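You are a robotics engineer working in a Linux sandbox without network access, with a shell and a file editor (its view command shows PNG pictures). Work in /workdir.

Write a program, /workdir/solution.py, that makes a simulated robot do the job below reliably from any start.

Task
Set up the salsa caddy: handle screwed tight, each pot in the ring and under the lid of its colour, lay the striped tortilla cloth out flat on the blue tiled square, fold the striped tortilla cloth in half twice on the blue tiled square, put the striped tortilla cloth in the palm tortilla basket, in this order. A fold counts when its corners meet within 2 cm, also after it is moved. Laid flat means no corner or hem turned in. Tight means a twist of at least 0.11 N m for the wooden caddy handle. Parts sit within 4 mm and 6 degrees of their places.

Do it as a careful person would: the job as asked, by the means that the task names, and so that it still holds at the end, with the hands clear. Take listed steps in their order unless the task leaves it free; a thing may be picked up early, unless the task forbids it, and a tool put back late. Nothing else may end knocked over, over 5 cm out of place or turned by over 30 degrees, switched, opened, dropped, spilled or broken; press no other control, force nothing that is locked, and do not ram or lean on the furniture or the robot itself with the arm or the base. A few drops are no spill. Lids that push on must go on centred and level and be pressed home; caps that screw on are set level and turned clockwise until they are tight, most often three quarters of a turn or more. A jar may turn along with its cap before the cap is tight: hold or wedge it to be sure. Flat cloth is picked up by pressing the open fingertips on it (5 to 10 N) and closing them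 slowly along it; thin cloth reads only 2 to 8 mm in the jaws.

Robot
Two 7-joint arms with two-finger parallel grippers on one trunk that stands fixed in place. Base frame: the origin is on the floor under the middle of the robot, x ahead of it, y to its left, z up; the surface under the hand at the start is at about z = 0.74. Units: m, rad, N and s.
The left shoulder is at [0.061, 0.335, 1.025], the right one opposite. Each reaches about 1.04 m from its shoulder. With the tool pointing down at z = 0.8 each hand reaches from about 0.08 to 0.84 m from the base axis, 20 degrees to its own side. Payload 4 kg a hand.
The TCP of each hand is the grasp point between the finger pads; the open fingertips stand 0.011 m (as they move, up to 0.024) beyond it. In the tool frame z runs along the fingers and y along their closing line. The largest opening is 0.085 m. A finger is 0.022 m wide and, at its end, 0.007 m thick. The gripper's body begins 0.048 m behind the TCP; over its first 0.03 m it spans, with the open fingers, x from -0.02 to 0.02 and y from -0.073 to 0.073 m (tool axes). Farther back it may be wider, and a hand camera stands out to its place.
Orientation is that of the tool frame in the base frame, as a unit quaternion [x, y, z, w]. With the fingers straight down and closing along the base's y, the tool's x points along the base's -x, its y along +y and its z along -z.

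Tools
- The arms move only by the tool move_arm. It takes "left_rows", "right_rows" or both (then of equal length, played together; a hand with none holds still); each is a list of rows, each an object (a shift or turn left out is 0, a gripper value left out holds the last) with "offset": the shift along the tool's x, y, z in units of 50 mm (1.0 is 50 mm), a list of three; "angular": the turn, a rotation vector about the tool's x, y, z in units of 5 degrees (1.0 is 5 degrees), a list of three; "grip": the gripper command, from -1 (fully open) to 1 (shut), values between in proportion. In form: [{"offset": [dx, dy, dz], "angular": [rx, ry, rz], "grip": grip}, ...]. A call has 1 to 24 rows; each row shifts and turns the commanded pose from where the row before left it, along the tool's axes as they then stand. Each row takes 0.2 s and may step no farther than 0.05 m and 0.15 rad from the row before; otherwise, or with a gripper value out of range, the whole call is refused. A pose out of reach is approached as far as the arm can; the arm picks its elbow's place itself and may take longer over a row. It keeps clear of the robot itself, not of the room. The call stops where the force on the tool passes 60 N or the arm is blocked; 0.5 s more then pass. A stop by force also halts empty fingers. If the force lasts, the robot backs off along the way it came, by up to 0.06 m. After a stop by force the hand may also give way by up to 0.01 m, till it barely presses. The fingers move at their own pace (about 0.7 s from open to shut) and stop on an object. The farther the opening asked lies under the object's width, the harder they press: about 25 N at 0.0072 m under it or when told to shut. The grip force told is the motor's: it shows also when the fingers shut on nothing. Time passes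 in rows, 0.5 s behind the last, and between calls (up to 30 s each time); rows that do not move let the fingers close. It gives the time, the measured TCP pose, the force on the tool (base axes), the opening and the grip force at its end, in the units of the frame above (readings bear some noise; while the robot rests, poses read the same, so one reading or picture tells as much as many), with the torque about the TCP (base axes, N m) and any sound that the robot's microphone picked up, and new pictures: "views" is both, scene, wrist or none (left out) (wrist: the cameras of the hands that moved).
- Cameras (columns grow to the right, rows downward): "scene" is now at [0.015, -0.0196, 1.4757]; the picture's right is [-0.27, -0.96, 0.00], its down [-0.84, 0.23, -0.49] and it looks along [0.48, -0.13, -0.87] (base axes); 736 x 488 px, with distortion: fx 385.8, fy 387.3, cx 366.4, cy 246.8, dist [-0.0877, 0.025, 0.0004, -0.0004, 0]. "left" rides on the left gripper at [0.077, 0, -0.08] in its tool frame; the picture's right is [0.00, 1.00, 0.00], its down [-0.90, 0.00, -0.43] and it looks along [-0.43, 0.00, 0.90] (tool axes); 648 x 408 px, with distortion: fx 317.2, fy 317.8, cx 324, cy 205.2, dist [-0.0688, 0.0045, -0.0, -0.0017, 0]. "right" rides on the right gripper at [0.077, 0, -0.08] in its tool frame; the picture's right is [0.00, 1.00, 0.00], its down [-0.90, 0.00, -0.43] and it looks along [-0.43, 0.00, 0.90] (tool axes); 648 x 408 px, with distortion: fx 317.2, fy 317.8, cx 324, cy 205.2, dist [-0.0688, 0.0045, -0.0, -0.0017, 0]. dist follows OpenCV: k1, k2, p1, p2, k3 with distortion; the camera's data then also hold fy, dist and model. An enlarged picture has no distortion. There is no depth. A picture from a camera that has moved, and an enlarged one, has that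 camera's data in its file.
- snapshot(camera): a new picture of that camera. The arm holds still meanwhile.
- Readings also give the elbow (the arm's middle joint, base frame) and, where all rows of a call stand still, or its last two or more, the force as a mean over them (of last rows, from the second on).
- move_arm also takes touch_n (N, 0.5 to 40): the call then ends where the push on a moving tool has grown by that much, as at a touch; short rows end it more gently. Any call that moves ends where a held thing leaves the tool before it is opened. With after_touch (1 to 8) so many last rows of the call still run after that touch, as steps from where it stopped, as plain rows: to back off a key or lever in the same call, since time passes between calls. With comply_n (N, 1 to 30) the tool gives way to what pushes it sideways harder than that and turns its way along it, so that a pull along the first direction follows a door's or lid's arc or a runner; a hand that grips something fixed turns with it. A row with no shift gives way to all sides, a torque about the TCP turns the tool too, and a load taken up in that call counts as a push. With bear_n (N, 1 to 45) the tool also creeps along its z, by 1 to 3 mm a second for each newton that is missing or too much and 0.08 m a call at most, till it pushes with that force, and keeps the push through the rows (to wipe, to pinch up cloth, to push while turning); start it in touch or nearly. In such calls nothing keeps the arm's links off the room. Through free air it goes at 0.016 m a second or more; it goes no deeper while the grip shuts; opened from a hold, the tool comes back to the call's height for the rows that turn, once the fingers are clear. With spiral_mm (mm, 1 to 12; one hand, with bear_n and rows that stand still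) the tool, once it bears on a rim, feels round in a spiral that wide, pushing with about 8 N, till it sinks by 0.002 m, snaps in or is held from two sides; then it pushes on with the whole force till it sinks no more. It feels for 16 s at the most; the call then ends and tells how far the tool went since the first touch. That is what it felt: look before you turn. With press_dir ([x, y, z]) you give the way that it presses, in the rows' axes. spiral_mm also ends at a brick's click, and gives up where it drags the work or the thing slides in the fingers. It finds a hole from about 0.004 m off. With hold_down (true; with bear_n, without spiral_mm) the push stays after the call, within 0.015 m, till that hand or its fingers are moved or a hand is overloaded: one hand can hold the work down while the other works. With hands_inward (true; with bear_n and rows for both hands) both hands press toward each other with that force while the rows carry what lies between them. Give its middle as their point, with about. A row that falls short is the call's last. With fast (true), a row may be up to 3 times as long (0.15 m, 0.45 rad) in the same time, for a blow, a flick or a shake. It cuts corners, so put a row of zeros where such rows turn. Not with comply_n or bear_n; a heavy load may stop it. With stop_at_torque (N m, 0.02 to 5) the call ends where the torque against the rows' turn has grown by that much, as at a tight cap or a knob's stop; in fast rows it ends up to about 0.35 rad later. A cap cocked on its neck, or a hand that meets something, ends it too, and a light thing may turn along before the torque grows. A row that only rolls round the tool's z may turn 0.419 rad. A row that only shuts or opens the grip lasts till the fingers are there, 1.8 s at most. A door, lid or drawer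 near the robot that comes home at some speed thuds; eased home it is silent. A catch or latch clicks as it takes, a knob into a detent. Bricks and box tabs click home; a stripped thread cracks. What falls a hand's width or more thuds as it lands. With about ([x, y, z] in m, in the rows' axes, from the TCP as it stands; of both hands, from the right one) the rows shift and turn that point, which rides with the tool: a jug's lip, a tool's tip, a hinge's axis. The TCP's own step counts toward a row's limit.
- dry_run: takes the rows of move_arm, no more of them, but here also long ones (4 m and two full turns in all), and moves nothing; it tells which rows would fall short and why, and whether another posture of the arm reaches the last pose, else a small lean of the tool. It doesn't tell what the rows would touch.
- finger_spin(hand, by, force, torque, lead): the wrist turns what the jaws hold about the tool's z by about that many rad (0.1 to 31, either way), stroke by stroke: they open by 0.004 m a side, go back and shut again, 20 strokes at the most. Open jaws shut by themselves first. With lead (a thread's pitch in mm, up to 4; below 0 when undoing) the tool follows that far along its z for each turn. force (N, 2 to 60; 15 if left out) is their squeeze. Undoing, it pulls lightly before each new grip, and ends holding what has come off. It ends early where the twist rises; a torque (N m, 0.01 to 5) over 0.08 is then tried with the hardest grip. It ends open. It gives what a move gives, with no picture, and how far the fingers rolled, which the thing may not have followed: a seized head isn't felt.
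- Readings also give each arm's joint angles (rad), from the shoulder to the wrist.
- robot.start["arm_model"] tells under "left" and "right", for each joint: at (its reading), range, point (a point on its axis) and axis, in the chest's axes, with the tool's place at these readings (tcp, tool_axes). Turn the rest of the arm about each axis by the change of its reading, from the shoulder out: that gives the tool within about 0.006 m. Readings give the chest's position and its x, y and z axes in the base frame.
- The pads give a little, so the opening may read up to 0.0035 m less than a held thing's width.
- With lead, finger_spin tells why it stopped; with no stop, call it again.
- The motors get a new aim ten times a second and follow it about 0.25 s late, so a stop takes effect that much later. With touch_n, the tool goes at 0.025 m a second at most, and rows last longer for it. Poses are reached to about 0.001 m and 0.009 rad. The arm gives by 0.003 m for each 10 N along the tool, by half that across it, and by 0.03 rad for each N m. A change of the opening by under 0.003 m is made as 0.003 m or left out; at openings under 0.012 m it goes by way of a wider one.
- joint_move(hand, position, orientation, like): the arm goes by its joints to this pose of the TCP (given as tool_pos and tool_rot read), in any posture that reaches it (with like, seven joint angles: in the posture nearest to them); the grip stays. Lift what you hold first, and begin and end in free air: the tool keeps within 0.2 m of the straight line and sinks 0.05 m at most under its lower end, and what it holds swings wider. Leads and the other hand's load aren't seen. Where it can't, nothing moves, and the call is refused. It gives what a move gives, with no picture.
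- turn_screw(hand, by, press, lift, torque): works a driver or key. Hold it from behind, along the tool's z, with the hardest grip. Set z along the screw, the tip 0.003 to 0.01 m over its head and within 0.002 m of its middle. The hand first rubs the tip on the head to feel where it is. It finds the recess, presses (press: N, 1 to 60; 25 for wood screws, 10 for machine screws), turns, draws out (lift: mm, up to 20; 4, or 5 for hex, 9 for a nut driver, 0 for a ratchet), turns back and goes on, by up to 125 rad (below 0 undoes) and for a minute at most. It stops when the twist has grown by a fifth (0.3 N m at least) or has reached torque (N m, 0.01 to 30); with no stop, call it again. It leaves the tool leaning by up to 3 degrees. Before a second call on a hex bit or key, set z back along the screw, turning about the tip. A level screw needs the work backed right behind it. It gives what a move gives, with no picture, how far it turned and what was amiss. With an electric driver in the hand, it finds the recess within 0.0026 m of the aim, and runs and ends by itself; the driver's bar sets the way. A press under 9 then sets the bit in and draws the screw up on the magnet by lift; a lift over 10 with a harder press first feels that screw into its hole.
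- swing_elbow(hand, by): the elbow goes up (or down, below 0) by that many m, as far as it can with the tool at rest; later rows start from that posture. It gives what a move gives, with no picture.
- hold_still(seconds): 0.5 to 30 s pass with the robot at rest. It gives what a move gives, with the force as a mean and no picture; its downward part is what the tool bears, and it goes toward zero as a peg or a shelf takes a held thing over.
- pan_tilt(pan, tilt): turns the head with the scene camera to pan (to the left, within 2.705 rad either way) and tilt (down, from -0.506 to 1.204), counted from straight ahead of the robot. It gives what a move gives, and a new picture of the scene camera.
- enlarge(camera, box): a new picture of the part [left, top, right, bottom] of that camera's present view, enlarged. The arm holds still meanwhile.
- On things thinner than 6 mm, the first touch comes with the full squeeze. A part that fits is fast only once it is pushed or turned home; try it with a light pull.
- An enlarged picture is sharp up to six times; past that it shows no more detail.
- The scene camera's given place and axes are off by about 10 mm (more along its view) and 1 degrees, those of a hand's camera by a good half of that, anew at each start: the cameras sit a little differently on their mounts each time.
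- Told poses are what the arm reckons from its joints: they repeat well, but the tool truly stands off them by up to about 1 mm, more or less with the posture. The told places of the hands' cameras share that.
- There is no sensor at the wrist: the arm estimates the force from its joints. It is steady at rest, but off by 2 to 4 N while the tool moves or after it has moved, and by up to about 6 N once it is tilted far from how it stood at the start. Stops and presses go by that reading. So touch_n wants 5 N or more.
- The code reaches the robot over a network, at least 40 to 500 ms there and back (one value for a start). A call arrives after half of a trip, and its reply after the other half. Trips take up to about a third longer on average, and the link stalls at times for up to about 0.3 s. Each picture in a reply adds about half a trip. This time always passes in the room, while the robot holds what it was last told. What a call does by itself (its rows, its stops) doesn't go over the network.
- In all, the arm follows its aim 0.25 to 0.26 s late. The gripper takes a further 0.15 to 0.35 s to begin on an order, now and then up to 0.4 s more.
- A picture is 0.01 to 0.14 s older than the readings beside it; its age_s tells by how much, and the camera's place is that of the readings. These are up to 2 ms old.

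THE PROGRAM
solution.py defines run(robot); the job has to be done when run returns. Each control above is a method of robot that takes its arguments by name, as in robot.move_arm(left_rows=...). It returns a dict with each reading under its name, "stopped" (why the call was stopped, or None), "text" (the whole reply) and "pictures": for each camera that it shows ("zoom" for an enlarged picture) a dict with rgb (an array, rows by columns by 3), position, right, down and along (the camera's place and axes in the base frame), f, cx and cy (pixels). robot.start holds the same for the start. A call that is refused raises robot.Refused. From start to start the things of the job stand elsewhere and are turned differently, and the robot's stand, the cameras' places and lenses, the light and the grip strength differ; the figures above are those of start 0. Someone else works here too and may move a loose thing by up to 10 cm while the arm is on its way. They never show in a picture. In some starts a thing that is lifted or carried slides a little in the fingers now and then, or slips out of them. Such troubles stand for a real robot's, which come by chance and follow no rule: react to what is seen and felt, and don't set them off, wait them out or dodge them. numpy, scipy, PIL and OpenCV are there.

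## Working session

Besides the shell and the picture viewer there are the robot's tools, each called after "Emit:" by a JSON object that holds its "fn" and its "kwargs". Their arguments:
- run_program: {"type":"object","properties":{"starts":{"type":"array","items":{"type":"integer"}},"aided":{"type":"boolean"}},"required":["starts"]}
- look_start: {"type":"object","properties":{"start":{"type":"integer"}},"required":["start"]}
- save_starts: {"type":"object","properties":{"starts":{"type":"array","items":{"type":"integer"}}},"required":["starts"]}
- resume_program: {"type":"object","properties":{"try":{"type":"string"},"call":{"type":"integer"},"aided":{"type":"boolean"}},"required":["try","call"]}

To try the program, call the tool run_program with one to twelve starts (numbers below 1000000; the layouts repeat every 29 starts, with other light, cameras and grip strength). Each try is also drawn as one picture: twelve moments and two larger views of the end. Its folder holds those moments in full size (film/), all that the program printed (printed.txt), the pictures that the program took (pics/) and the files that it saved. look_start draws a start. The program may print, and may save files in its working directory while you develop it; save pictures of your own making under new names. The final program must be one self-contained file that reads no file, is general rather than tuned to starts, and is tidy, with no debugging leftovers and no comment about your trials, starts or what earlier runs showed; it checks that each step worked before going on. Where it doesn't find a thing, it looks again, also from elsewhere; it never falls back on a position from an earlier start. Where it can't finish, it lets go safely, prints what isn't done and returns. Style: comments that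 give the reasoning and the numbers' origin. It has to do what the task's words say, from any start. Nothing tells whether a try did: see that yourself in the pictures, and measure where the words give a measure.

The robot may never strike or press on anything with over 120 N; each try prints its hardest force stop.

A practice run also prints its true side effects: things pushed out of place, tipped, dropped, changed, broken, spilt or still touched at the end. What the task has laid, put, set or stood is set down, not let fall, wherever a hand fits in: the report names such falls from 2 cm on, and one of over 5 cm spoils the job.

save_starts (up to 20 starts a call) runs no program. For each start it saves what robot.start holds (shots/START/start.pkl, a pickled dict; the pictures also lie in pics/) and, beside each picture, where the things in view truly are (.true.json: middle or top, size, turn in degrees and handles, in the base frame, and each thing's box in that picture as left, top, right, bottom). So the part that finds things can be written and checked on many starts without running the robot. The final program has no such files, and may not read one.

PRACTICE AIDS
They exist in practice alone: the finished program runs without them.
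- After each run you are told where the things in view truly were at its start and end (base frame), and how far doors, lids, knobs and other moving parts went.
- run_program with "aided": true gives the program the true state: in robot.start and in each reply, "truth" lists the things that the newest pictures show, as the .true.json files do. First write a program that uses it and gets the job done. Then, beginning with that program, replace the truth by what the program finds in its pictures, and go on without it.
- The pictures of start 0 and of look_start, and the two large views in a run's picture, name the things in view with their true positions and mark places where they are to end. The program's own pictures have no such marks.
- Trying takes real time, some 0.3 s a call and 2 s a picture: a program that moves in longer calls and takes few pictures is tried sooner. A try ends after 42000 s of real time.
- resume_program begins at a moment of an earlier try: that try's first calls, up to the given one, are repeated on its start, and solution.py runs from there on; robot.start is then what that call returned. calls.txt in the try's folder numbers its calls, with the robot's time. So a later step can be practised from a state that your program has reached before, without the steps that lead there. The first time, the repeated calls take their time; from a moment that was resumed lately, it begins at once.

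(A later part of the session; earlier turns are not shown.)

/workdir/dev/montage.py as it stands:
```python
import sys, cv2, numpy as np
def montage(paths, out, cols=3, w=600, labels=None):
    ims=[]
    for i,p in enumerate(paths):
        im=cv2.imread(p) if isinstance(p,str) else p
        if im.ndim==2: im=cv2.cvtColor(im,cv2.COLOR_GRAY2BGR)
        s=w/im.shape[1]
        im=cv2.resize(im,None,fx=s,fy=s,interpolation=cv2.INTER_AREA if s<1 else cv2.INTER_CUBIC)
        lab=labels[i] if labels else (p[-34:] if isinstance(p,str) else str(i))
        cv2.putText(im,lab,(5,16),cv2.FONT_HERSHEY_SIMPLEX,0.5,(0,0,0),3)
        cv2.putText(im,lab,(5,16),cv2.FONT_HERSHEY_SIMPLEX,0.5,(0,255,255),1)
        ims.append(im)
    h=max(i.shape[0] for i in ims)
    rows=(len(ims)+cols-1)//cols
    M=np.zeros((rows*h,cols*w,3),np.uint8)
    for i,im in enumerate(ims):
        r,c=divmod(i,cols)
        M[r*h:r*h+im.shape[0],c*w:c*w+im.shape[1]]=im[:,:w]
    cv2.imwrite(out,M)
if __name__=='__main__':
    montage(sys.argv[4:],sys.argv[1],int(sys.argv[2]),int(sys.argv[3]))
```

```bash
cd /workdir/dev && cat src/00_head.py src/20_motion.py
```

```text
"""Set up the salsa caddy, then spread, fold and put away the tortilla cloth."""
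import functools
import itertools

import cv2
import numpy as np
from scipy import ndimage
from scipy.optimize import least_squares
from scipy.spatial.transform import Rotation

cv2.setNumThreads(1)

TABLE = 0.74                # height of the work top, from the task
UP = np.array([0.0, 0.0, 1.0])
HANDS = ("left", "right")
SIDE = {"left": 1, "right": -1}


class Trouble(Exception):
    """A step did not work; the message says what was seen or felt."""


class Slipped(Trouble):
    """What a hand held has left it."""


# ---------------------------------------------------------------- geometry

def unit(v):
    v = np.asarray(v, float)
    return v / np.maximum(np.linalg.norm(v, axis=-1, keepdims=True), 1e-12)


def dist(a, b):
    """Distance in the plane of the table."""
    return float(np.hypot(a[0] - b[0], a[1] - b[1]))


def heading(v):
    return float(np.arctan2(v[1], v[0]))


def toward(angle):
    return np.array([np.cos(angle), np.sin(angle)])


def wrap(angle, period=2 * np.pi):
    return (angle + period / 2) % period - period / 2


def above(xy, height):
    """The point that stands `height` over the table at xy."""
    xy = np.asarray(xy, float)[..., :2]
    return np.concatenate([xy, np.full(xy.shape[:-1] + (1,), TABLE + height)], axis=-1)


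def turned(rotvec):
    return Rotation.from_rotvec(rotvec).as_matrix()


def rotvec_of(matrix):
    return Rotation.from_matrix(matrix).as_rotvec()


def swing(a, b):
    """Rotation vector of the shortest turn that takes direction a to b."""
    axis = np.cross(a, b)
    return unit(axis) * np.arctan2(np.linalg.norm(axis), np.dot(a, b))


class Frame:
    """A place and a turn on the table."""

    def __init__(self, centre, yaw=0.0):
        self.centre, self.yaw = np.array(centre[:2], float), float(yaw)
        self.axes = np.array([toward(yaw), toward(yaw + np.pi / 2)])

    def world(self, local):
        return self.centre + np.asarray(local, float) @ self.axes

    def local(self, point):
        return (np.asarray(point, float)[..., :2] - self.centre) @ self.axes.T


class Chart:
    """A map of a part of the table: rows run along the frame's x, columns along its y."""

    def __init__(self, frame, x_range, y_range, cell):
        self.frame, self.cell = frame, cell
        self.origin = np.array([x_range[0], y_range[0]])
        grid = np.meshgrid(np.arange(*x_range, cell), np.arange(*y_range, cell), indexing="ij")
        self.xy = frame.world(np.stack(grid, axis=-1)).astype(np.float32)

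    def point(self, row_col):
        return self.frame.world(self.origin + np.asarray(row_col, float) * self.cell)

    def index(self, point):
        return (self.frame.local(point) - self.origin) / self.cell

    def read(self, layer, points):
        """Values of a layer of this chart at points of the table; 0 outside it."""
        where = np.moveaxis(self.index(points), -1, 0)
        return ndimage.map_coordinates(layer.astype(np.float32, copy=False), where, order=1)


def disc(radius):
    return cv2.getStructuringElement(cv2.MORPH_ELLIPSE, (2 * radius + 1, 2 * radius + 1))


def opened(mask, radius):
    return cv2.morphologyEx(mask.astype(np.uint8), cv2.MORPH_OPEN, disc(radius)) > 0


def closed(mask, radius):
    return cv2.morphologyEx(mask.astype(np.uint8), cv2.MORPH_CLOSE, disc(radius)) > 0


def grown(mask, radius):
    return cv2.dilate(mask.astype(np.uint8), disc(radius)) > 0


def main_blob(mask, weight=None):
    """The connected part of a mask that holds the most weight (the most cells, if none)."""
    labels, count = ndimage.label(mask)
    if count == 0:
        return mask
    sums = ndimage.sum(mask if weight is None else weight, labels, np.arange(1, count + 1))
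    return labels == 1 + np.argmax(sums)


def outline(mask):
    """(row, column) points round the largest blob of a mask."""
    contours, _ = cv2.findContours(mask.astype(np.uint8), cv2.RETR_EXTERNAL, cv2.CHAIN_APPROX_NONE)
    return max(contours, key=cv2.contourArea)[:, 0, ::-1]


def bounding_box(points, near_yaw=0.0):
    """Smallest rectangle round points: its frame (within 45 degrees of near_yaw) and its sides."""
    _, _, angle = cv2.minAreaRect(np.asarray(points * 1000, np.float32))
    frame = Frame((0, 0), near_yaw + wrap(np.radians(angle) - near_yaw, np.pi / 2))
    local = frame.local(points)
    low, high = local.min(axis=0), local.max(axis=0)
    return Frame(frame.world((low + high) / 2), frame.yaw), high - low


# ---------------------------------------------------------------- arms

OPEN = 0.085                # largest opening of a gripper
ROW_TIME = 0.2
CAMERA_AT = np.array([0.077, 0.0, -0.08])       # a hand's camera, in its tool frame
SHOULDER = {hand: np.array([0.06, 0.33 * SIDE[hand], 1.025]) for hand in HANDS}
WRIST_BACK = 0.31           # from the TCP back to the wrist's bend (arm_model)
WRIST_RANGE = (0.26, 0.725)     # from the shoulder: the elbow's ends give 0.243 and 0.735


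def pointing_down(yaw, lean=(0, 0, 0)):
    """Tool orientation with the fingers down and closing across the direction `yaw`. The camera
    stands on the side opposite to `yaw` and looks that way. `lean` is a further rotation vector."""
    return turned(lean) @ turned(yaw * UP) @ np.diag([-1.0, 1.0, -1.0])


def fingertips(opening):
    """How far the fingertips stand beyond the TCP: they swing on 57 mm links, from 0.024 m shut
    to 0.011 m open."""
    return 0.024 - 0.057 + np.sqrt(0.057 ** 2 - ((opening - 0.012) / 2) ** 2)


def yaw_and_lean(rot):
    lean = swing(-UP, rot[:, 2])
    return heading(-(turned(-lean) @ rot)[:, 0]), lean


def wrist_turn(hand, pos, yaw):
    """About how far from the middle of its range (+-3.05) the last joint stands at this yaw."""
    return wrap(yaw - np.pi - heading(np.asarray(pos)[:2] - SHOULDER[hand][:2]))


def within_reach(hand, place, rot, carried=(0, 0, 0), level_jaws=False):
    """The pose that has the tool's point `carried` at `place`, leaning from `rot` only as far as
    the arm's reach demands. With level_jaws it leans about the closing line, so that both
    fingertips stay at one height."""
    axis = rot[:, 1] if level_jaws else unit(np.cross(place - SHOULDER[hand], UP))
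    angles = np.arange(-90, 91) * 0.01
    rots = turned(angles[:, None] * axis) @ rot
    reach = np.linalg.norm(place - rots @ np.add(carried, (0, 0, WRIST_BACK)) - SHOULDER[hand], axis=1)
    best = rots[np.argmin(1000 * np.abs(reach - np.clip(reach, *WRIST_RANGE)) + np.abs(angles))]
    return place - best @ carried, best


def reaching(hand, pos, yaw, lean=(0, 0, 0)):
    return within_reach(hand, pos, pointing_down(yaw, lean))


def looking(hand, eye, yaw=np.pi, lean=(0, 0, 0)):
    """The pose that puts the hand's camera at `eye`. Tipped by 0.25 rad, the part of its picture
    that the fingers leave free is centred on what lies straight below; `lean` turns it from there."""
    return within_reach(hand, eye, pointing_down(yaw, lean) @ turned([0, 0.25, 0]), CAMERA_AT)


class Leg:
    """One straight stretch of a move. poses: {hand: (position, orientation) or None to stay};
    opening: of those hands' jaws, set at once, or (from, to) to go there evenly."""

    def __init__(self, poses, speed=0.22, opening=None, rows=1):
        self.poses, self.speed, self.opening, self.rows = poses, speed, opening, rows


class Rig:
    """The robot's controls, in terms of poses in the base frame."""

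    def __init__(self, robot):
        self.robot, self.state = robot, robot.start
        self.mounts = {camera: np.zeros(6) for camera in ("scene",) + HANDS}
        self.head = robot.start["pictures"].get("scene")

    def call(self, control, **arguments):
        try:
            reply = getattr(self.robot, control)(**arguments)
        except self.robot.Refused as refusal:
            raise Trouble(f"{control} was refused: {refusal}") from None
        if "left_tool_pos" in reply:
            self.state = reply
        return reply

    def pos(self, hand):
        return np.array(self.state[f"{hand}_tool_pos"])

    def rot(self, hand):
        return Rotation.from_quat(self.state[f"{hand}_tool_rot"]).as_matrix()

    def opening(self, hand):
        return self.state[f"{hand}_opening"]

    def force(self, hand):
        return np.array(self.state.get(f"{hand}_mean force", self.state[f"{hand}_ft_force"]))

    def shifted(self, hand, shift):
        return self.pos(hand) + shift, self.rot(hand)

    def raised(self, hand, height):
        """The present pose, moved up to `height` over the table if it is lower."""
        return self.shifted(hand, UP * max(0.0, TABLE + height - self.pos(hand)[2]))

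    def rows(self, legs):
        """The rows of move_arm for these legs. Position, yaw and lean change evenly, and the yaw
        goes the way round that stays within the last joint's range."""
        hands = [hand for hand in HANDS if any(hand in leg.poses for leg in legs)]
        rows, now = {hand: [] for hand in hands}, {}
        for hand in hands:
            pos, (yaw, lean) = self.pos(hand), yaw_and_lean(self.rot(hand))
            by_joint = np.pi + heading(pos - SHOULDER[hand]) - SIDE[hand] * self.state[f"{hand}_joint angles"][6]
            now[hand] = np.concatenate([pos, [by_joint + wrap(yaw - by_joint)], lean])
        for leg in legs:
            goal, count = dict(now), leg.rows
            for hand, pose in leg.poses.items():
                if pose is None:
                    continue
                yaw, lean = yaw_and_lean(pose[1])
                middle = np.pi + heading(pose[0] - SHOULDER[hand])
                yaw = now[hand][3] + wrap(yaw - now[hand][3])
                if abs(yaw - middle) > np.pi and abs(yaw - now[hand][3]) > 0.3:
                    yaw = middle + wrap(yaw - middle)
                goal[hand] = np.concatenate([pose[0], [yaw], lean])
                change = goal[hand] - now[hand]
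                count = max(count, np.linalg.norm(change[:3]) / (leg.speed * ROW_TIME),
                            np.linalg.norm(change[3:]) / 0.13)      # a row may turn 0.15 rad
            count = int(np.ceil(count))
            for hand in hands:
                steps = np.linspace(now[hand], goal[hand], count + 1)
                for number, (a, b) in enumerate(zip(steps, steps[1:]), 1):
                    rot = pointing_down(a[3], a[4:])
                    row = {"offset": (rot.T @ (b[:3] - a[:3]) / 0.05).tolist(),
                           "angular": (rotvec_of(rot.T @ pointing_down(b[3], b[4:])) / np.radians(5)).tolist()}
                    if leg.opening is not None and hand in leg.poses:
                        first, last = np.broadcast_to(leg.opening, 2)
                        width = first + (last - first) * number / count
                        row["grip"] = float(np.clip(1 - 2 * width / OPEN, -1, 1))
                    rows[hand].append(row)
            now = goal
        return rows

    def move(self, *legs, **options):
        """Run the legs. Returns whether a stop that was asked for (touch_n, stop_at_torque)
        ended them; any other stop, or a pose out of reach, raises Trouble."""
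        rows = self.rows(legs)
        for first in range(0, len(next(iter(rows.values()))), 24):
            reply = self.call("move_arm", **{f"{hand}_rows": part[first:first + 24] for hand, part in rows.items()},
                              **options)
            if reply["stopped"] and "asked" in reply["stopped"]:
                return True
            if reply["stopped"]:
                raise (Slipped if "left the tool" in reply["stopped"] else Trouble)(reply["stopped"])
            if "out of reach" in reply["text"]:
                raise Trouble("a pose was out of reach")
        return False

    def go(self, hand, pose=None, speed=0.22, opening=None, rows=1, **options):
        return self.move(Leg({hand: pose}, speed, opening, rows), **options)

    def can_move(self, *legs):
        """Whether the arms can follow these legs (at most 24 rows are asked about, spread evenly)."""
        merged = {}
        for hand, rows in self.rows(legs).items():
            merged[f"{hand}_rows"] = []
            for group in np.array_split(np.arange(len(rows)), min(24, len(rows))):
                shift, rot = np.zeros(3), np.eye(3)
                for number in group:
                    shift = shift + rot @ rows[number]["offset"]
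                    rot = rot @ turned(np.radians(5) * np.array(rows[number]["angular"]))
                merged[f"{hand}_rows"].append({"offset": shift.tolist(),
                                               "angular": (rotvec_of(rot) / np.radians(5)).tolist()})
        return "would fall short" not in self.call("dry_run", **merged)["text"]

    def home(self, hand):
        """High up beside the work, the elbow straight up, the last joint in mid-range."""
        if self.pos(hand)[2] < TABLE + 0.22:
            self.go(hand, reaching(hand, above(self.pos(hand), 0.24), *yaw_and_lean(self.rot(hand))))
        self.call("joint_move", hand=hand, position=[0.46, 0.40 * SIDE[hand], TABLE + 0.31],
                  orientation=Rotation.from_matrix(pointing_down(np.pi)).as_quat().tolist(),
                  like=[-0.17, 0.27, 0.0, 1.55, 0.0, 1.3, 0.17])

    def unwind(self, hand):
        """Work close to the shoulder winds the first joints up toward their ends; undo that."""
        angles = self.state[f"{hand}_joint angles"]
        if abs(angles[0]) > 1.5 or abs(angles[2]) > 0.7:
            self.home(hand)

    def snap(self, camera):
        return View(self.call("snapshot", camera=camera)["pictures"][camera], camera, self.mounts[camera])

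    def look(self, poses):
        """Take the open hands to these poses; returns their cameras' views."""
        self.move(Leg(poses, opening=OPEN))
        return [self.snap(hand) for hand in poses]

    def look_from(self, hand, xy, height, yaw=np.pi, lean=(0, 0, 0)):
        return self.look({hand: looking(hand, above(xy, height), yaw, lean)})[0]

    def turn_head(self, xy):
        """Aim the scene camera, which stands 0.74 m over the table, at a point on it."""
        tilt = min(np.arctan2(0.74, np.hypot(*xy[:2])), 1.2)
        self.head = self.call("pan_tilt", pan=heading(xy), tilt=float(tilt))["pictures"]["scene"]
        return View(self.head, "scene", self.mounts["scene"])

    def zoom(self, xy, radius):
        """The scene camera's enlarged view of the table within `radius` of xy."""
        ring = above(xy[:2] + radius * toward(np.arange(8) * np.pi / 4).T, 0.02)
        pixels = View(self.head, "scene", self.mounts["scene"]).project(ring)
        size = np.array(self.head["rgb"].shape[1::-1])
        low, high = np.clip(pixels.min(axis=0), 0, size - 60), np.clip(pixels.max(axis=0), 60, size)
        box = [int(value) for value in (*low, *high)]
        return View(self.call("enlarge", camera="scene", box=box)["pictures"]["zoom"], "scene", self.mounts["scene"])
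```

```bash
cd /workdir/dev && cat src/40_caddy.py
```

```text
# ---------------------------------------------------------------- setting up the caddy

# For each kind of part: its width in the jaws, the opening to come down with, and the TCP's height
# over its foot. The pads then cover a pot's upright wall, a lid's knob and the handle's head.
GRASP = {"pot": (0.057, 0.072, 0.040), "lid": (0.016, 0.036, 0.040), "handle": (0.028, 0.05, 0.104)}
TIGHT = 0.16                # N m: the task's 0.11, and more than the reading's noise on top
WRIST_LIMIT = 2.7           # of the last joint's 3.05 rad


def room_for_hand(angle):
    """How far from the mounted handle the tool's axis must stay, by the angle between its yaw and
    the way to the handle: first the hand's flat back faces it, then its knuckles, then its camera."""
    return np.interp(np.abs(wrap(angle)), [0.5, 1.2, np.pi], [0.062, 0.11, 0.14])


class Caddy:
    """Builds the caddy with the right hand, on whose side all its parts lie."""

    hand = "right"

    def __init__(self, rig, square):
        self.rig, self.square = rig, square
        self.layout, self.lidded = None, set()
        self.held = self.first_seen = None      # the part in the jaws and its first picture, in the tool's frame

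    def survey(self):
        """Look over the table right of the square; if that fails, again from higher and wider."""
        close = [(x, y, 0.33) for x, y in ((-0.08, -0.1), (-0.1, -0.3), (-0.08, -0.5), (0.12, -0.44), (0.03, -0.3),
                                           (0.12, -0.16))]
        wide = [(x, y, 0.42) for x, y in ((0.1, 0.0), (-0.1, 0.0), (-0.05, -0.2), (-0.12, -0.4), (-0.05, -0.6),
                                          (0.14, -0.55), (0.16, -0.38), (0.14, -0.22))]
        for stations in (close, wide):
            self.rig.unwind(self.hand)
            views = [self.rig.look_from(self.hand, self.square.world((x, y)), height) for x, y, height in stations]
            try:
                self.layout = Layout(views, Chart(self.square, (-0.26, 0.34), (-0.68, 0.12), 0.0025), self.lidded)
                return self.layout
            except Trouble:
                if stations is wide:
                    raise

    def look_closer(self, part):
        """Fit a leaning or badly seen part again, from three sides of its own axis."""
        rim, views = part.at(PROFILE[part.kind][0][1]), []
        for side in OUTWARD[::20]:
            way = unit(part.axis * [0.6, 0.6, 1] + [*0.25 * side, 0])
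            views.append(self.rig.look_from(self.hand, rim + 0.26 * way / way[2], 0.31, lean=swing(UP, way) / 2))
        closer = fit_leaning(views, part.kind, part.colour, rim)
        note("closer", part, closer)
        if closer.support < 0.5:
            raise Trouble(f"the {part} was not made out")
        part.foot, part.axis = closer.foot, closer.axis

    def stands(self, view, part):
        """Whether a new view still shows the part where it was found."""
        again = fit_part([view], part, (0.005, 0.003, 0.002), (0.3, 0.3, *UPRIGHT[2:]))
        note("stands", part, again.support, dist(again.foot, part.foot))
        return again.support > 0.3 and dist(again.foot, part.foot) < 0.004

    def grasp_yaw(self, part, wanted):
        """The yaw that keeps the fingers clearest of the part's neighbours and the camera clear of
        the handle; among equally good ones, the nearest to the wrist turn that is wanted."""
        def merit(turn):
            along = toward(middle + turn)
            fingers = [part.at(0.03)[:2] + side * (GRASP[part.kind][1] / 2 + 0.008) * along[::-1] * [1, -1]
                       for side in (-1, 1)]
            room = [dist(finger, place) - radius for finger in fingers
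                    for place, radius, top in self.layout.obstacles(part) if TABLE + top > part.at(0.015)[2]]
            to_handle = self.layout.stud - part.at(0.12)
            room.append(np.hypot(*to_handle[:2]) - room_for_hand(middle + turn - heading(to_handle)))
            return (0 if part.kind == "handle" else min(min(room), 0.03)) - 0.002 * abs(turn - wanted)

        middle = np.pi + heading(part.foot - SHOULDER[self.hand])
        return middle + max(np.arange(-2.2, 2.21, 0.1), key=merit)

    def pick(self, part, wanted_turn=0.0):
        """Take a part along its own axis, and right it slowly, so that nothing slops over."""
        rig, hand = self.rig, self.hand
        width, opening, height = GRASP[part.kind]
        if part.kind != "handle" and (part.tilt > 0.1 or part.support < 0.7):
            self.look_closer(part)
        rig.unwind(hand)
        yaw = self.grasp_yaw(part, wanted_turn)
        lean = swing(UP, part.axis) * (part.tilt > 0.1)     # less than 6 degrees is the fit's noise
        pos, rot = reaching(hand, part.at(height), yaw, lean)
        near = pos - 0.045 * rot[:, 2]
        rig.move(Leg({hand: reaching(hand, above(near, 0.2), yaw)}, opening=OPEN),
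                 Leg({hand: within_reach(hand, near, rot)}))
        if not self.stands(rig.snap(hand), part):
            raise Trouble(f"the {part} is no longer where it was seen")
        rig.move(Leg({hand: None}, opening=opening), Leg({hand: (pos + 0.02 * part.axis, rot)}, 0.06))
        if rig.go(hand, (pos, rot), 0.025, touch_n=8):
            raise Trouble(f"the fingers met something on the way to the {part}")
        rig.move(Leg({hand: None}, opening=(opening, width), rows=3), Leg({hand: None}, opening=0))
        if abs(rig.opening(hand) - width) > 0.005:
            raise Trouble(f"the jaws read {rig.opening(hand):.3f} m, not the width of the {part}")
        # The pads centre and align the part along their closing line, the tool's y.
        axis = unit(rig.rot(hand).T @ turned(lean) @ UP * [1, 0, 1])
        middle = rig.rot(hand).T @ (part.at(height) - rig.pos(hand)) * [1, 0, 1]
        self.held = Part(part.kind, part.colour, middle - height * axis, axis)
        self.first_seen = self.see_held(rig.snap(hand))
        rig.move(*(Leg({hand: self.holding_at(part.foot + lift * UP, yaw)}, 0.03, rows=rows)
                   for lift, rows in ((0.009, 1 + 50 * np.linalg.norm(lean)), (0.02, 1))))

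    def held_now(self):
        pos, rot, held = self.rig.pos(self.hand), self.rig.rot(self.hand), self.held
        return Part(held.kind, held.colour, pos + rot @ held.foot, rot @ held.axis)

    def holding_at(self, foot, yaw):
        """The pose that has the held part upright with its foot at this point."""
        lean = swing(pointing_down(yaw) @ self.held.axis, UP)
        return within_reach(self.hand, foot, pointing_down(yaw, lean), self.held.foot)

    def see_held(self, view):
        """The held part as the hand's camera shows it, in the tool's frame."""
        pos, rot = self.rig.pos(self.hand), self.rig.rot(self.hand)
        seen = fit_part([view], self.held_now(), (0.008, 0.005, 0.003, 0.002), (2, 2, 0.1, 0.01, 0.01))
        note("held", self.held_now(), seen)
        return Part(seen.kind, seen.colour, rot.T @ (seen.foot - pos), rot.T @ seen.axis, seen.support)

    def check_hold(self):
        """Feel that the part is still held, and see whether it has slid. One close picture tells
        its pose only to about 2 mm and 4 degrees, so just a larger change since the grasp counts."""
        if abs(self.rig.opening(self.hand) - GRASP[self.held.kind][0]) > 0.008:
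            raise Trouble(f"the {self.held} slipped out of the fingers")
        view = self.rig.snap(self.hand)
        seen, first, height = self.see_held(view), self.first_seen, GRASP[self.held.kind][2]
        slide, turn = seen.at(height) - first.at(height), swing(first.axis, seen.axis) * [0, 1, 0]
        note("slide", slide * 1000, np.degrees(turn))
        if seen.support > 0.5 and (np.abs(slide).max() > 0.003 or np.linalg.norm(turn) * height > 0.003):
            axis = turned(turn) @ self.held.axis
            self.held = Part(seen.kind, seen.colour, self.held.at(height) + slide * [1, 0, 1] - height * axis, axis)
            self.first_seen = seen
        return view

    def route(self, part, goal, yaw):
        """Poses that carry the held part to over `goal`: low, but 15 mm clear of what it crosses,
        and round the mounted handle, which is taller than the fingers are long."""
        hand, stud, start = self.hand, self.layout.stud[:2], self.held_now().foot[:2]
        share = np.linspace(0, 1, 13)
        first = wrist_turn(hand, start, yaw_and_lean(self.rig.rot(hand))[0])
        turns = first + (wrist_turn(hand, goal, yaw) - first) * share
        yaws = turns + np.pi + np.linspace(*(heading(end[:2] - SHOULDER[hand][:2]) for end in (start, goal)), len(share))
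        points = np.linspace(start, goal[:2], len(share))
        if part.kind != "handle":
            bearings = heading(start - stud) + wrap(heading(goal[:2] - stud) - heading(start - stud)) * share
            radii = np.maximum(np.linspace(dist(start, stud), dist(goal, stud), len(share)),
                               room_for_hand(yaws - bearings - np.pi) + 0.004)
            points[1:-1] = (stud + radii[:, None] * toward(bearings).T)[1:-1]
        heights = [max([BOARD] + [top for place, radius, top in self.layout.obstacles(part)
                                  if dist(point, place) < radius + 0.055]) + 0.015 for point in points]
        heights = ndimage.maximum_filter1d(heights, 3)
        heights = np.minimum(np.maximum.accumulate(heights), np.maximum.accumulate(heights[::-1])[::-1])
        return [self.holding_at(above(point, height), angle) for point, height, angle in zip(points, heights, yaws)]

    def follow(self, poses):
        speeds = 0.03 + 0.07 * np.sin(np.linspace(0, np.pi, len(poses)))      # no jolt at either end
        self.rig.move(*(Leg({self.hand: pose}, speed) for pose, speed in zip(poses, speeds)))

    def lower(self, foot, yaw):
        """Lower the held part till it touches; returns how far over `foot` its own foot stopped."""
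        self.rig.go(self.hand, self.holding_at(foot - 0.006 * UP, yaw), 0.015, touch_n=6)
        return self.held_now().foot[2] - foot[2]

    def release(self, kind):
        self.rig.go(self.hand, opening=GRASP[kind][1])
        self.held = None
        pos, rot = self.rig.shifted(self.hand, 0.035 * UP)
        self.rig.move(Leg({self.hand: within_reach(self.hand, pos, rot)}, 0.06),
                      Leg({self.hand: reaching(self.hand, above(pos, 0.2), yaw_and_lean(rot)[0])}, 0.15))

    def bring(self, part, goal, yaw, seat):
        """Carry a part to `goal` and let `seat` set it in; if that fails, put it back."""
        way = []
        try:
            self.pick(part, wrist_turn(self.hand, goal, yaw))
            way = self.route(part, goal, yaw)
            self.follow(way)
            view = self.check_hold()
            if not any([self.stands(view, top) for top in self.layout.tops.values() if top is not part]):
                raise Trouble("the base is no longer where it was seen")
            seat(goal, yaw)
        except Trouble:
            if way and self.rig.opening(self.hand) > GRASP[part.kind][0] - 0.008:
                self.follow(way[::-1])
                self.lower(above(part.foot, 0), yaw_and_lean(way[0][1])[0])
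            raise
        finally:
            self.release(part.kind)

    def onto_stud(self, goal, yaw):
        """The handle's bore takes the stud from about 1.2 mm off and then sinks 9 mm onto the
        thread, which begins 5 mm over the plate. Try the aim, then two circles round it."""
        for offset in [(0, 0), *0.0017 * OUTWARD[::10], *0.0032 * OUTWARD[::5]]:
            aim = goal + [*offset, 0]
            self.rig.go(self.hand, self.holding_at(aim + 0.018 * UP, yaw), 0.03)
            gap = self.lower(aim, yaw)
            note("peck", offset, gap)
            if gap < 0.009:
                return
            self.rig.go(self.hand, self.rig.shifted(self.hand, 0.004 * UP))
        raise Trouble("the handle did not go onto the stud")

    def into_seat(self, goal, yaw):
        """A pot in its ring, or a lid on its pot. One that lands on the rim stops 6 to 12 mm high."""
        for offset in [(0, 0), *0.002 * OUTWARD[::10]]:
            aim = goal + [*offset, 0]
            self.rig.go(self.hand, self.holding_at(aim + 0.017 * UP, yaw), 0.06)
            gap = self.lower(aim, yaw)
            note("seat", self.held, offset, gap)
            if gap < 0.003:
                return
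            self.rig.go(self.hand, self.rig.shifted(self.hand, 0.008 * UP))
            self.check_hold()
        raise Trouble(f"the {self.held} did not go into its seat")

    def tighten(self):
        """Spin the handle down its five turns of 1.25 mm thread, and prove the twist."""
        rig, hand = self.rig, self.hand
        _, opening, height = GRASP["handle"]
        pos = self.layout.handle.at(height)
        yaw = np.pi + heading(pos - SHOULDER[hand])
        rig.unwind(hand)
        rig.move(Leg({hand: reaching(hand, above(pos, 0.2), yaw)}, opening=OPEN),
                 Leg({hand: reaching(hand, pos + 0.045 * UP, yaw)}))
        try:
            if not self.stands(rig.snap(hand), self.layout.handle):
                raise Trouble("the base is no longer where it was seen")
            rig.go(hand, reaching(hand, pos, yaw), 0.06, opening)
            for _ in range(6):      # a call turns about 15 rad at most
                if rig.call("finger_spin", hand=hand, by=15, force=20, torque=0.16, lead=1.25)["stopped"]:
                    if any(self.twist(angle) > TIGHT for angle in (0.03, 0.06, 0.12)):
                        return self.make_room()
            raise Trouble("the handle did not get tight")
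        finally:
            self.release("handle")

    def twist(self, angle):
        """The torque with which the handle resists a small further turn. The reading drifts while
        the arm moves, so it is taken at rest, against the reading once the jaws have let go."""
        rig, hand = self.rig, self.hand
        rig.go(hand, opening=0)
        rig.go(hand, (rig.pos(hand), turned(-angle * UP) @ rig.rot(hand)), rows=4)
        twisting = rig.state[f"{hand}_moment"][2]
        rig.go(hand, opening=GRASP["handle"][1])
        note("twist", angle, twisting - rig.state[f"{hand}_moment"][2])
        return twisting - rig.state[f"{hand}_moment"][2]

    def make_room(self):
        """If the base crowds the square, or its far ring is beyond an upright hand's reach, lift it
        aside by its handle, by less than the 5 cm allowed."""
        rig, hand, layout = self.rig, self.hand, self.layout

        def lack(shift):
            crowding = self.square.local(layout.stud + shift)[1] + BASE_RADIUS + SQUARE / 2 + 0.03
            beyond = max(dist(ring + shift, SHOULDER[hand]) for ring in layout.rings.values()) - 0.705
            blocked = any(dist(layout.stud + shift, part.foot) < BASE_RADIUS + RIM + 0.01
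                          for part in layout.loose.values())
            return max(crowding, 0) + 2 * max(beyond, 0) + (0.1 + 10 * blocked) * np.linalg.norm(shift)

        shift = min((np.append(length * way, 0) for length in (0, 0.022, 0.033, 0.044) for way in OUTWARD), key=lack)
        if lack(0 * shift) - lack(shift) > 0.01:
            rig.go(hand, opening=0)
            rig.move(*(Leg({hand: rig.shifted(hand, step)}, 0.025) for step in (0.012 * UP, shift + 0.012 * UP, shift)))

    def mount_handle(self):
        if not self.survey().handle_on:
            stud = self.layout.stud
            self.bring(self.layout.handle, stud, np.pi + heading(stud - SHOULDER[self.hand]), self.onto_stud)
            if not self.survey().handle_on:
                raise Trouble("the handle does not stand on the stud")
        self.tighten()
        self.layout = None

    def place(self, kind, colour):
        """One pot or lid; the survey that checks it also serves the next part."""
        layout = self.layout or self.survey()
        try:
            if (kind, colour) in layout.loose:
                goal = above(layout.rings[colour], SEAT[kind])
                # The hand's flat back goes toward the handle, as far as the wrist's range allows.
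                yaw = heading(layout.stud - goal)
                turn = wrist_turn(self.hand, goal, yaw)
                self.bring(layout.loose[kind, colour], goal, yaw - turn + np.clip(turn, -WRIST_LIMIT, WRIST_LIMIT),
                           self.into_seat)
                if kind == "lid":
                    self.lidded.add(colour)
                if (kind, colour) in self.survey().loose:
                    raise Trouble(f"the {colour} {kind} is not seen in its place")
        except Trouble:
            self.layout = None
            raise
```

```bash
cd /workdir/dev && cat ed.py && cat z8r.py | head -30 && cat last.sh && cat lk.py && cat seq.py
```

```text
def sub(f,a,b,n=1):
    p='/workdir/dev/'+(f if '/' in f or not f[0].isdigit() else 'src/'+f); s=open(p).read()
    assert s.count(a)>=1,('missing',f,a[:60])
    assert n!=1 or s.count(a)==1,('many',f,a[:60])
    open(p,'w').write(s.replace(a,b))
def between(f,a,b,new):
    p='/workdir/dev/'+(f if '/' in f or not f[0].isdigit() else 'src/'+f); s=open(p).read()
    i=s.index(a); j=s.index(b,i+1) if b else len(s)
    open(p,'w').write(s[:i]+new+s[j:])
def run(robot):
    rig,sq=resumed(robot)
    try:
        c=ClothJob(rig,sq,np.array(TRUTH['stone caddy base']['centre'][:2]))
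        s=c.look(); note_sheet(c,s); B=own()[1][:2]
        pin(c,'right',B+(-.015,-.2))
        for k in range(2): iron(c,'left',B+(-.003,.003),B+(.005,.035),10); B=check(c,'drag tip')
    except Exception: log(_tb.format_exc())
# last.sh N COLS W : notes of the newest run, montage of its last N zooms
cd /workdir/dev; date; R=$(ls -d ../runs/* | tail -1); echo $R; grep -v "^  #" $R/out.txt | cut -c1-200
python3 - $R $1 $2 $3 <<'F'
import sys,glob
from montage import montage
P=sorted(glob.glob(sys.argv[1]+'/pics/*zoom.png'),key=lambda p:int(p.split('/')[-1].split('_')[0]))[-int(sys.argv[2]):]
montage(P,'../view/a.png',int(sys.argv[3]),int(sys.argv[4]),[p.split('/')[-1][:-4] for p in P])
F
"""lk.py COLS SIZE RUNPREFIX start:look,look ..."""
from looks import *
import re
def pinches(run):
    out={};k=0;last=''
    for l in open(run+'/out.txt'):
        if l.startswith('NOTE look'): k=int(l.split()[2])
        if l.startswith('  #'): last=l
        if l.startswith('NOTE pinch'): out.setdefault(k,[]).extend((eval(p),float(o)) for p,o in re.findall(r'p=(\[.*?\]).*? o=([-\d.e]+)',last))
    return out
cols,size=int(sys.argv[1]),int(sys.argv[2]); ims=[];L=[]
for a in sys.argv[4:]:
    s,ks=a.split(':'); run=f'/workdir/runs/{sys.argv[3]}_start{s}'; P=pinches(run)
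    c,y,m,T=pickle.load(open(run+'/cal.pkl','rb')); sq=Frame(c,y)
    if '-' in ks: ks=','.join(map(str,range(int(ks.split('-')[0]),int(ks.split('-')[1])+1)))
    for k in ks.split(','):
        if not os.path.exists(f'{run}/look{int(k):02d}.pkl'): continue
        tag,p,t=pickle.load(open(f'{run}/look{int(k):02d}.pkl','rb'))
        if tag=='*': ims.append(tile(run,f'{run}/look{int(k):02d}.pkl',size)[0]); L.append(f'{s}:{k}'); continue
        v=View(p,'scene',m['scene']); ch=Chart(sq,(-.19,.19),(-.19,.19),.38/size)
        im=np.ascontiguousarray(np.clip(v.draw(ch,.003)[0]*170,0,255).astype(np.uint8)[:size,:size,::-1][::-1,::-1])
        px=lambda q:tuple(size-1-int(round(a)) for a in ch.index(q)[::-1])
        for i,q in enumerate(t['own_corners'] if t else ()):
            col=(0,160,0) if q[2]<.7425 else (255,0,0); cv2.circle(im,px(q),2,col,1); cv2.putText(im,'ABCD'[i],px(q),0,.45,col,1)
        for q,o in P.get(int(k),()): cv2.drawMarker(im,px(q),(0,0,0),cv2.MARKER_CROSS,10,1)
        ims.append(im); L.append(f"{s}:{k} {t['lies_open'] if t else ''} "+' '.join('%.1f'%(o*1e3) for q,o in P.get(int(k),())))
montage(ims,'../view/a.png',cols,size,L)
import sys,glob,re
for r in sys.argv[1:]:
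  for run in sorted(glob.glob('/workdir/runs/'+r),key=lambda p:(p.split('_start')[0],int(p.split('start')[-1]))):
    o=[]
    for l in open(run+'/out.txt'):
        w=l.split()
        if l.startswith('NOTE look'): o.append('\n   ' [:0]+'| %s:%s'%(w[2],w[4] if w[3]=='open' else '-'))
        elif l.startswith('NOTE hold'): o.append('H%.1f%s'%(float(w[2]),'+' if float(w[-2])>0 else '-'))
        elif l.startswith('NOTE stretched'): o.append('s%s%d'%(w[2][0],float(w[3])*1e3))
        elif l.startswith('NOTE trail'): o.append('T')
        elif l.startswith('NOTE smooth'): o.append('S')
        elif l.startswith('NOTE act'): o.append(' '.join(w[2:]))
        elif l.startswith('NOTE DONE'): o.append('DONE')
        elif l.startswith('PRINT') or re.match(r'^\w*\.?\w*(Error|Trouble|Slipped)',l) or l.startswith(('Trouble','Slipped')): o.append('['+l.strip().replace('PRINT ','').replace('flatten: ','')[:60]+']')
    print(run.split('/')[-1],' '.join(o))
```

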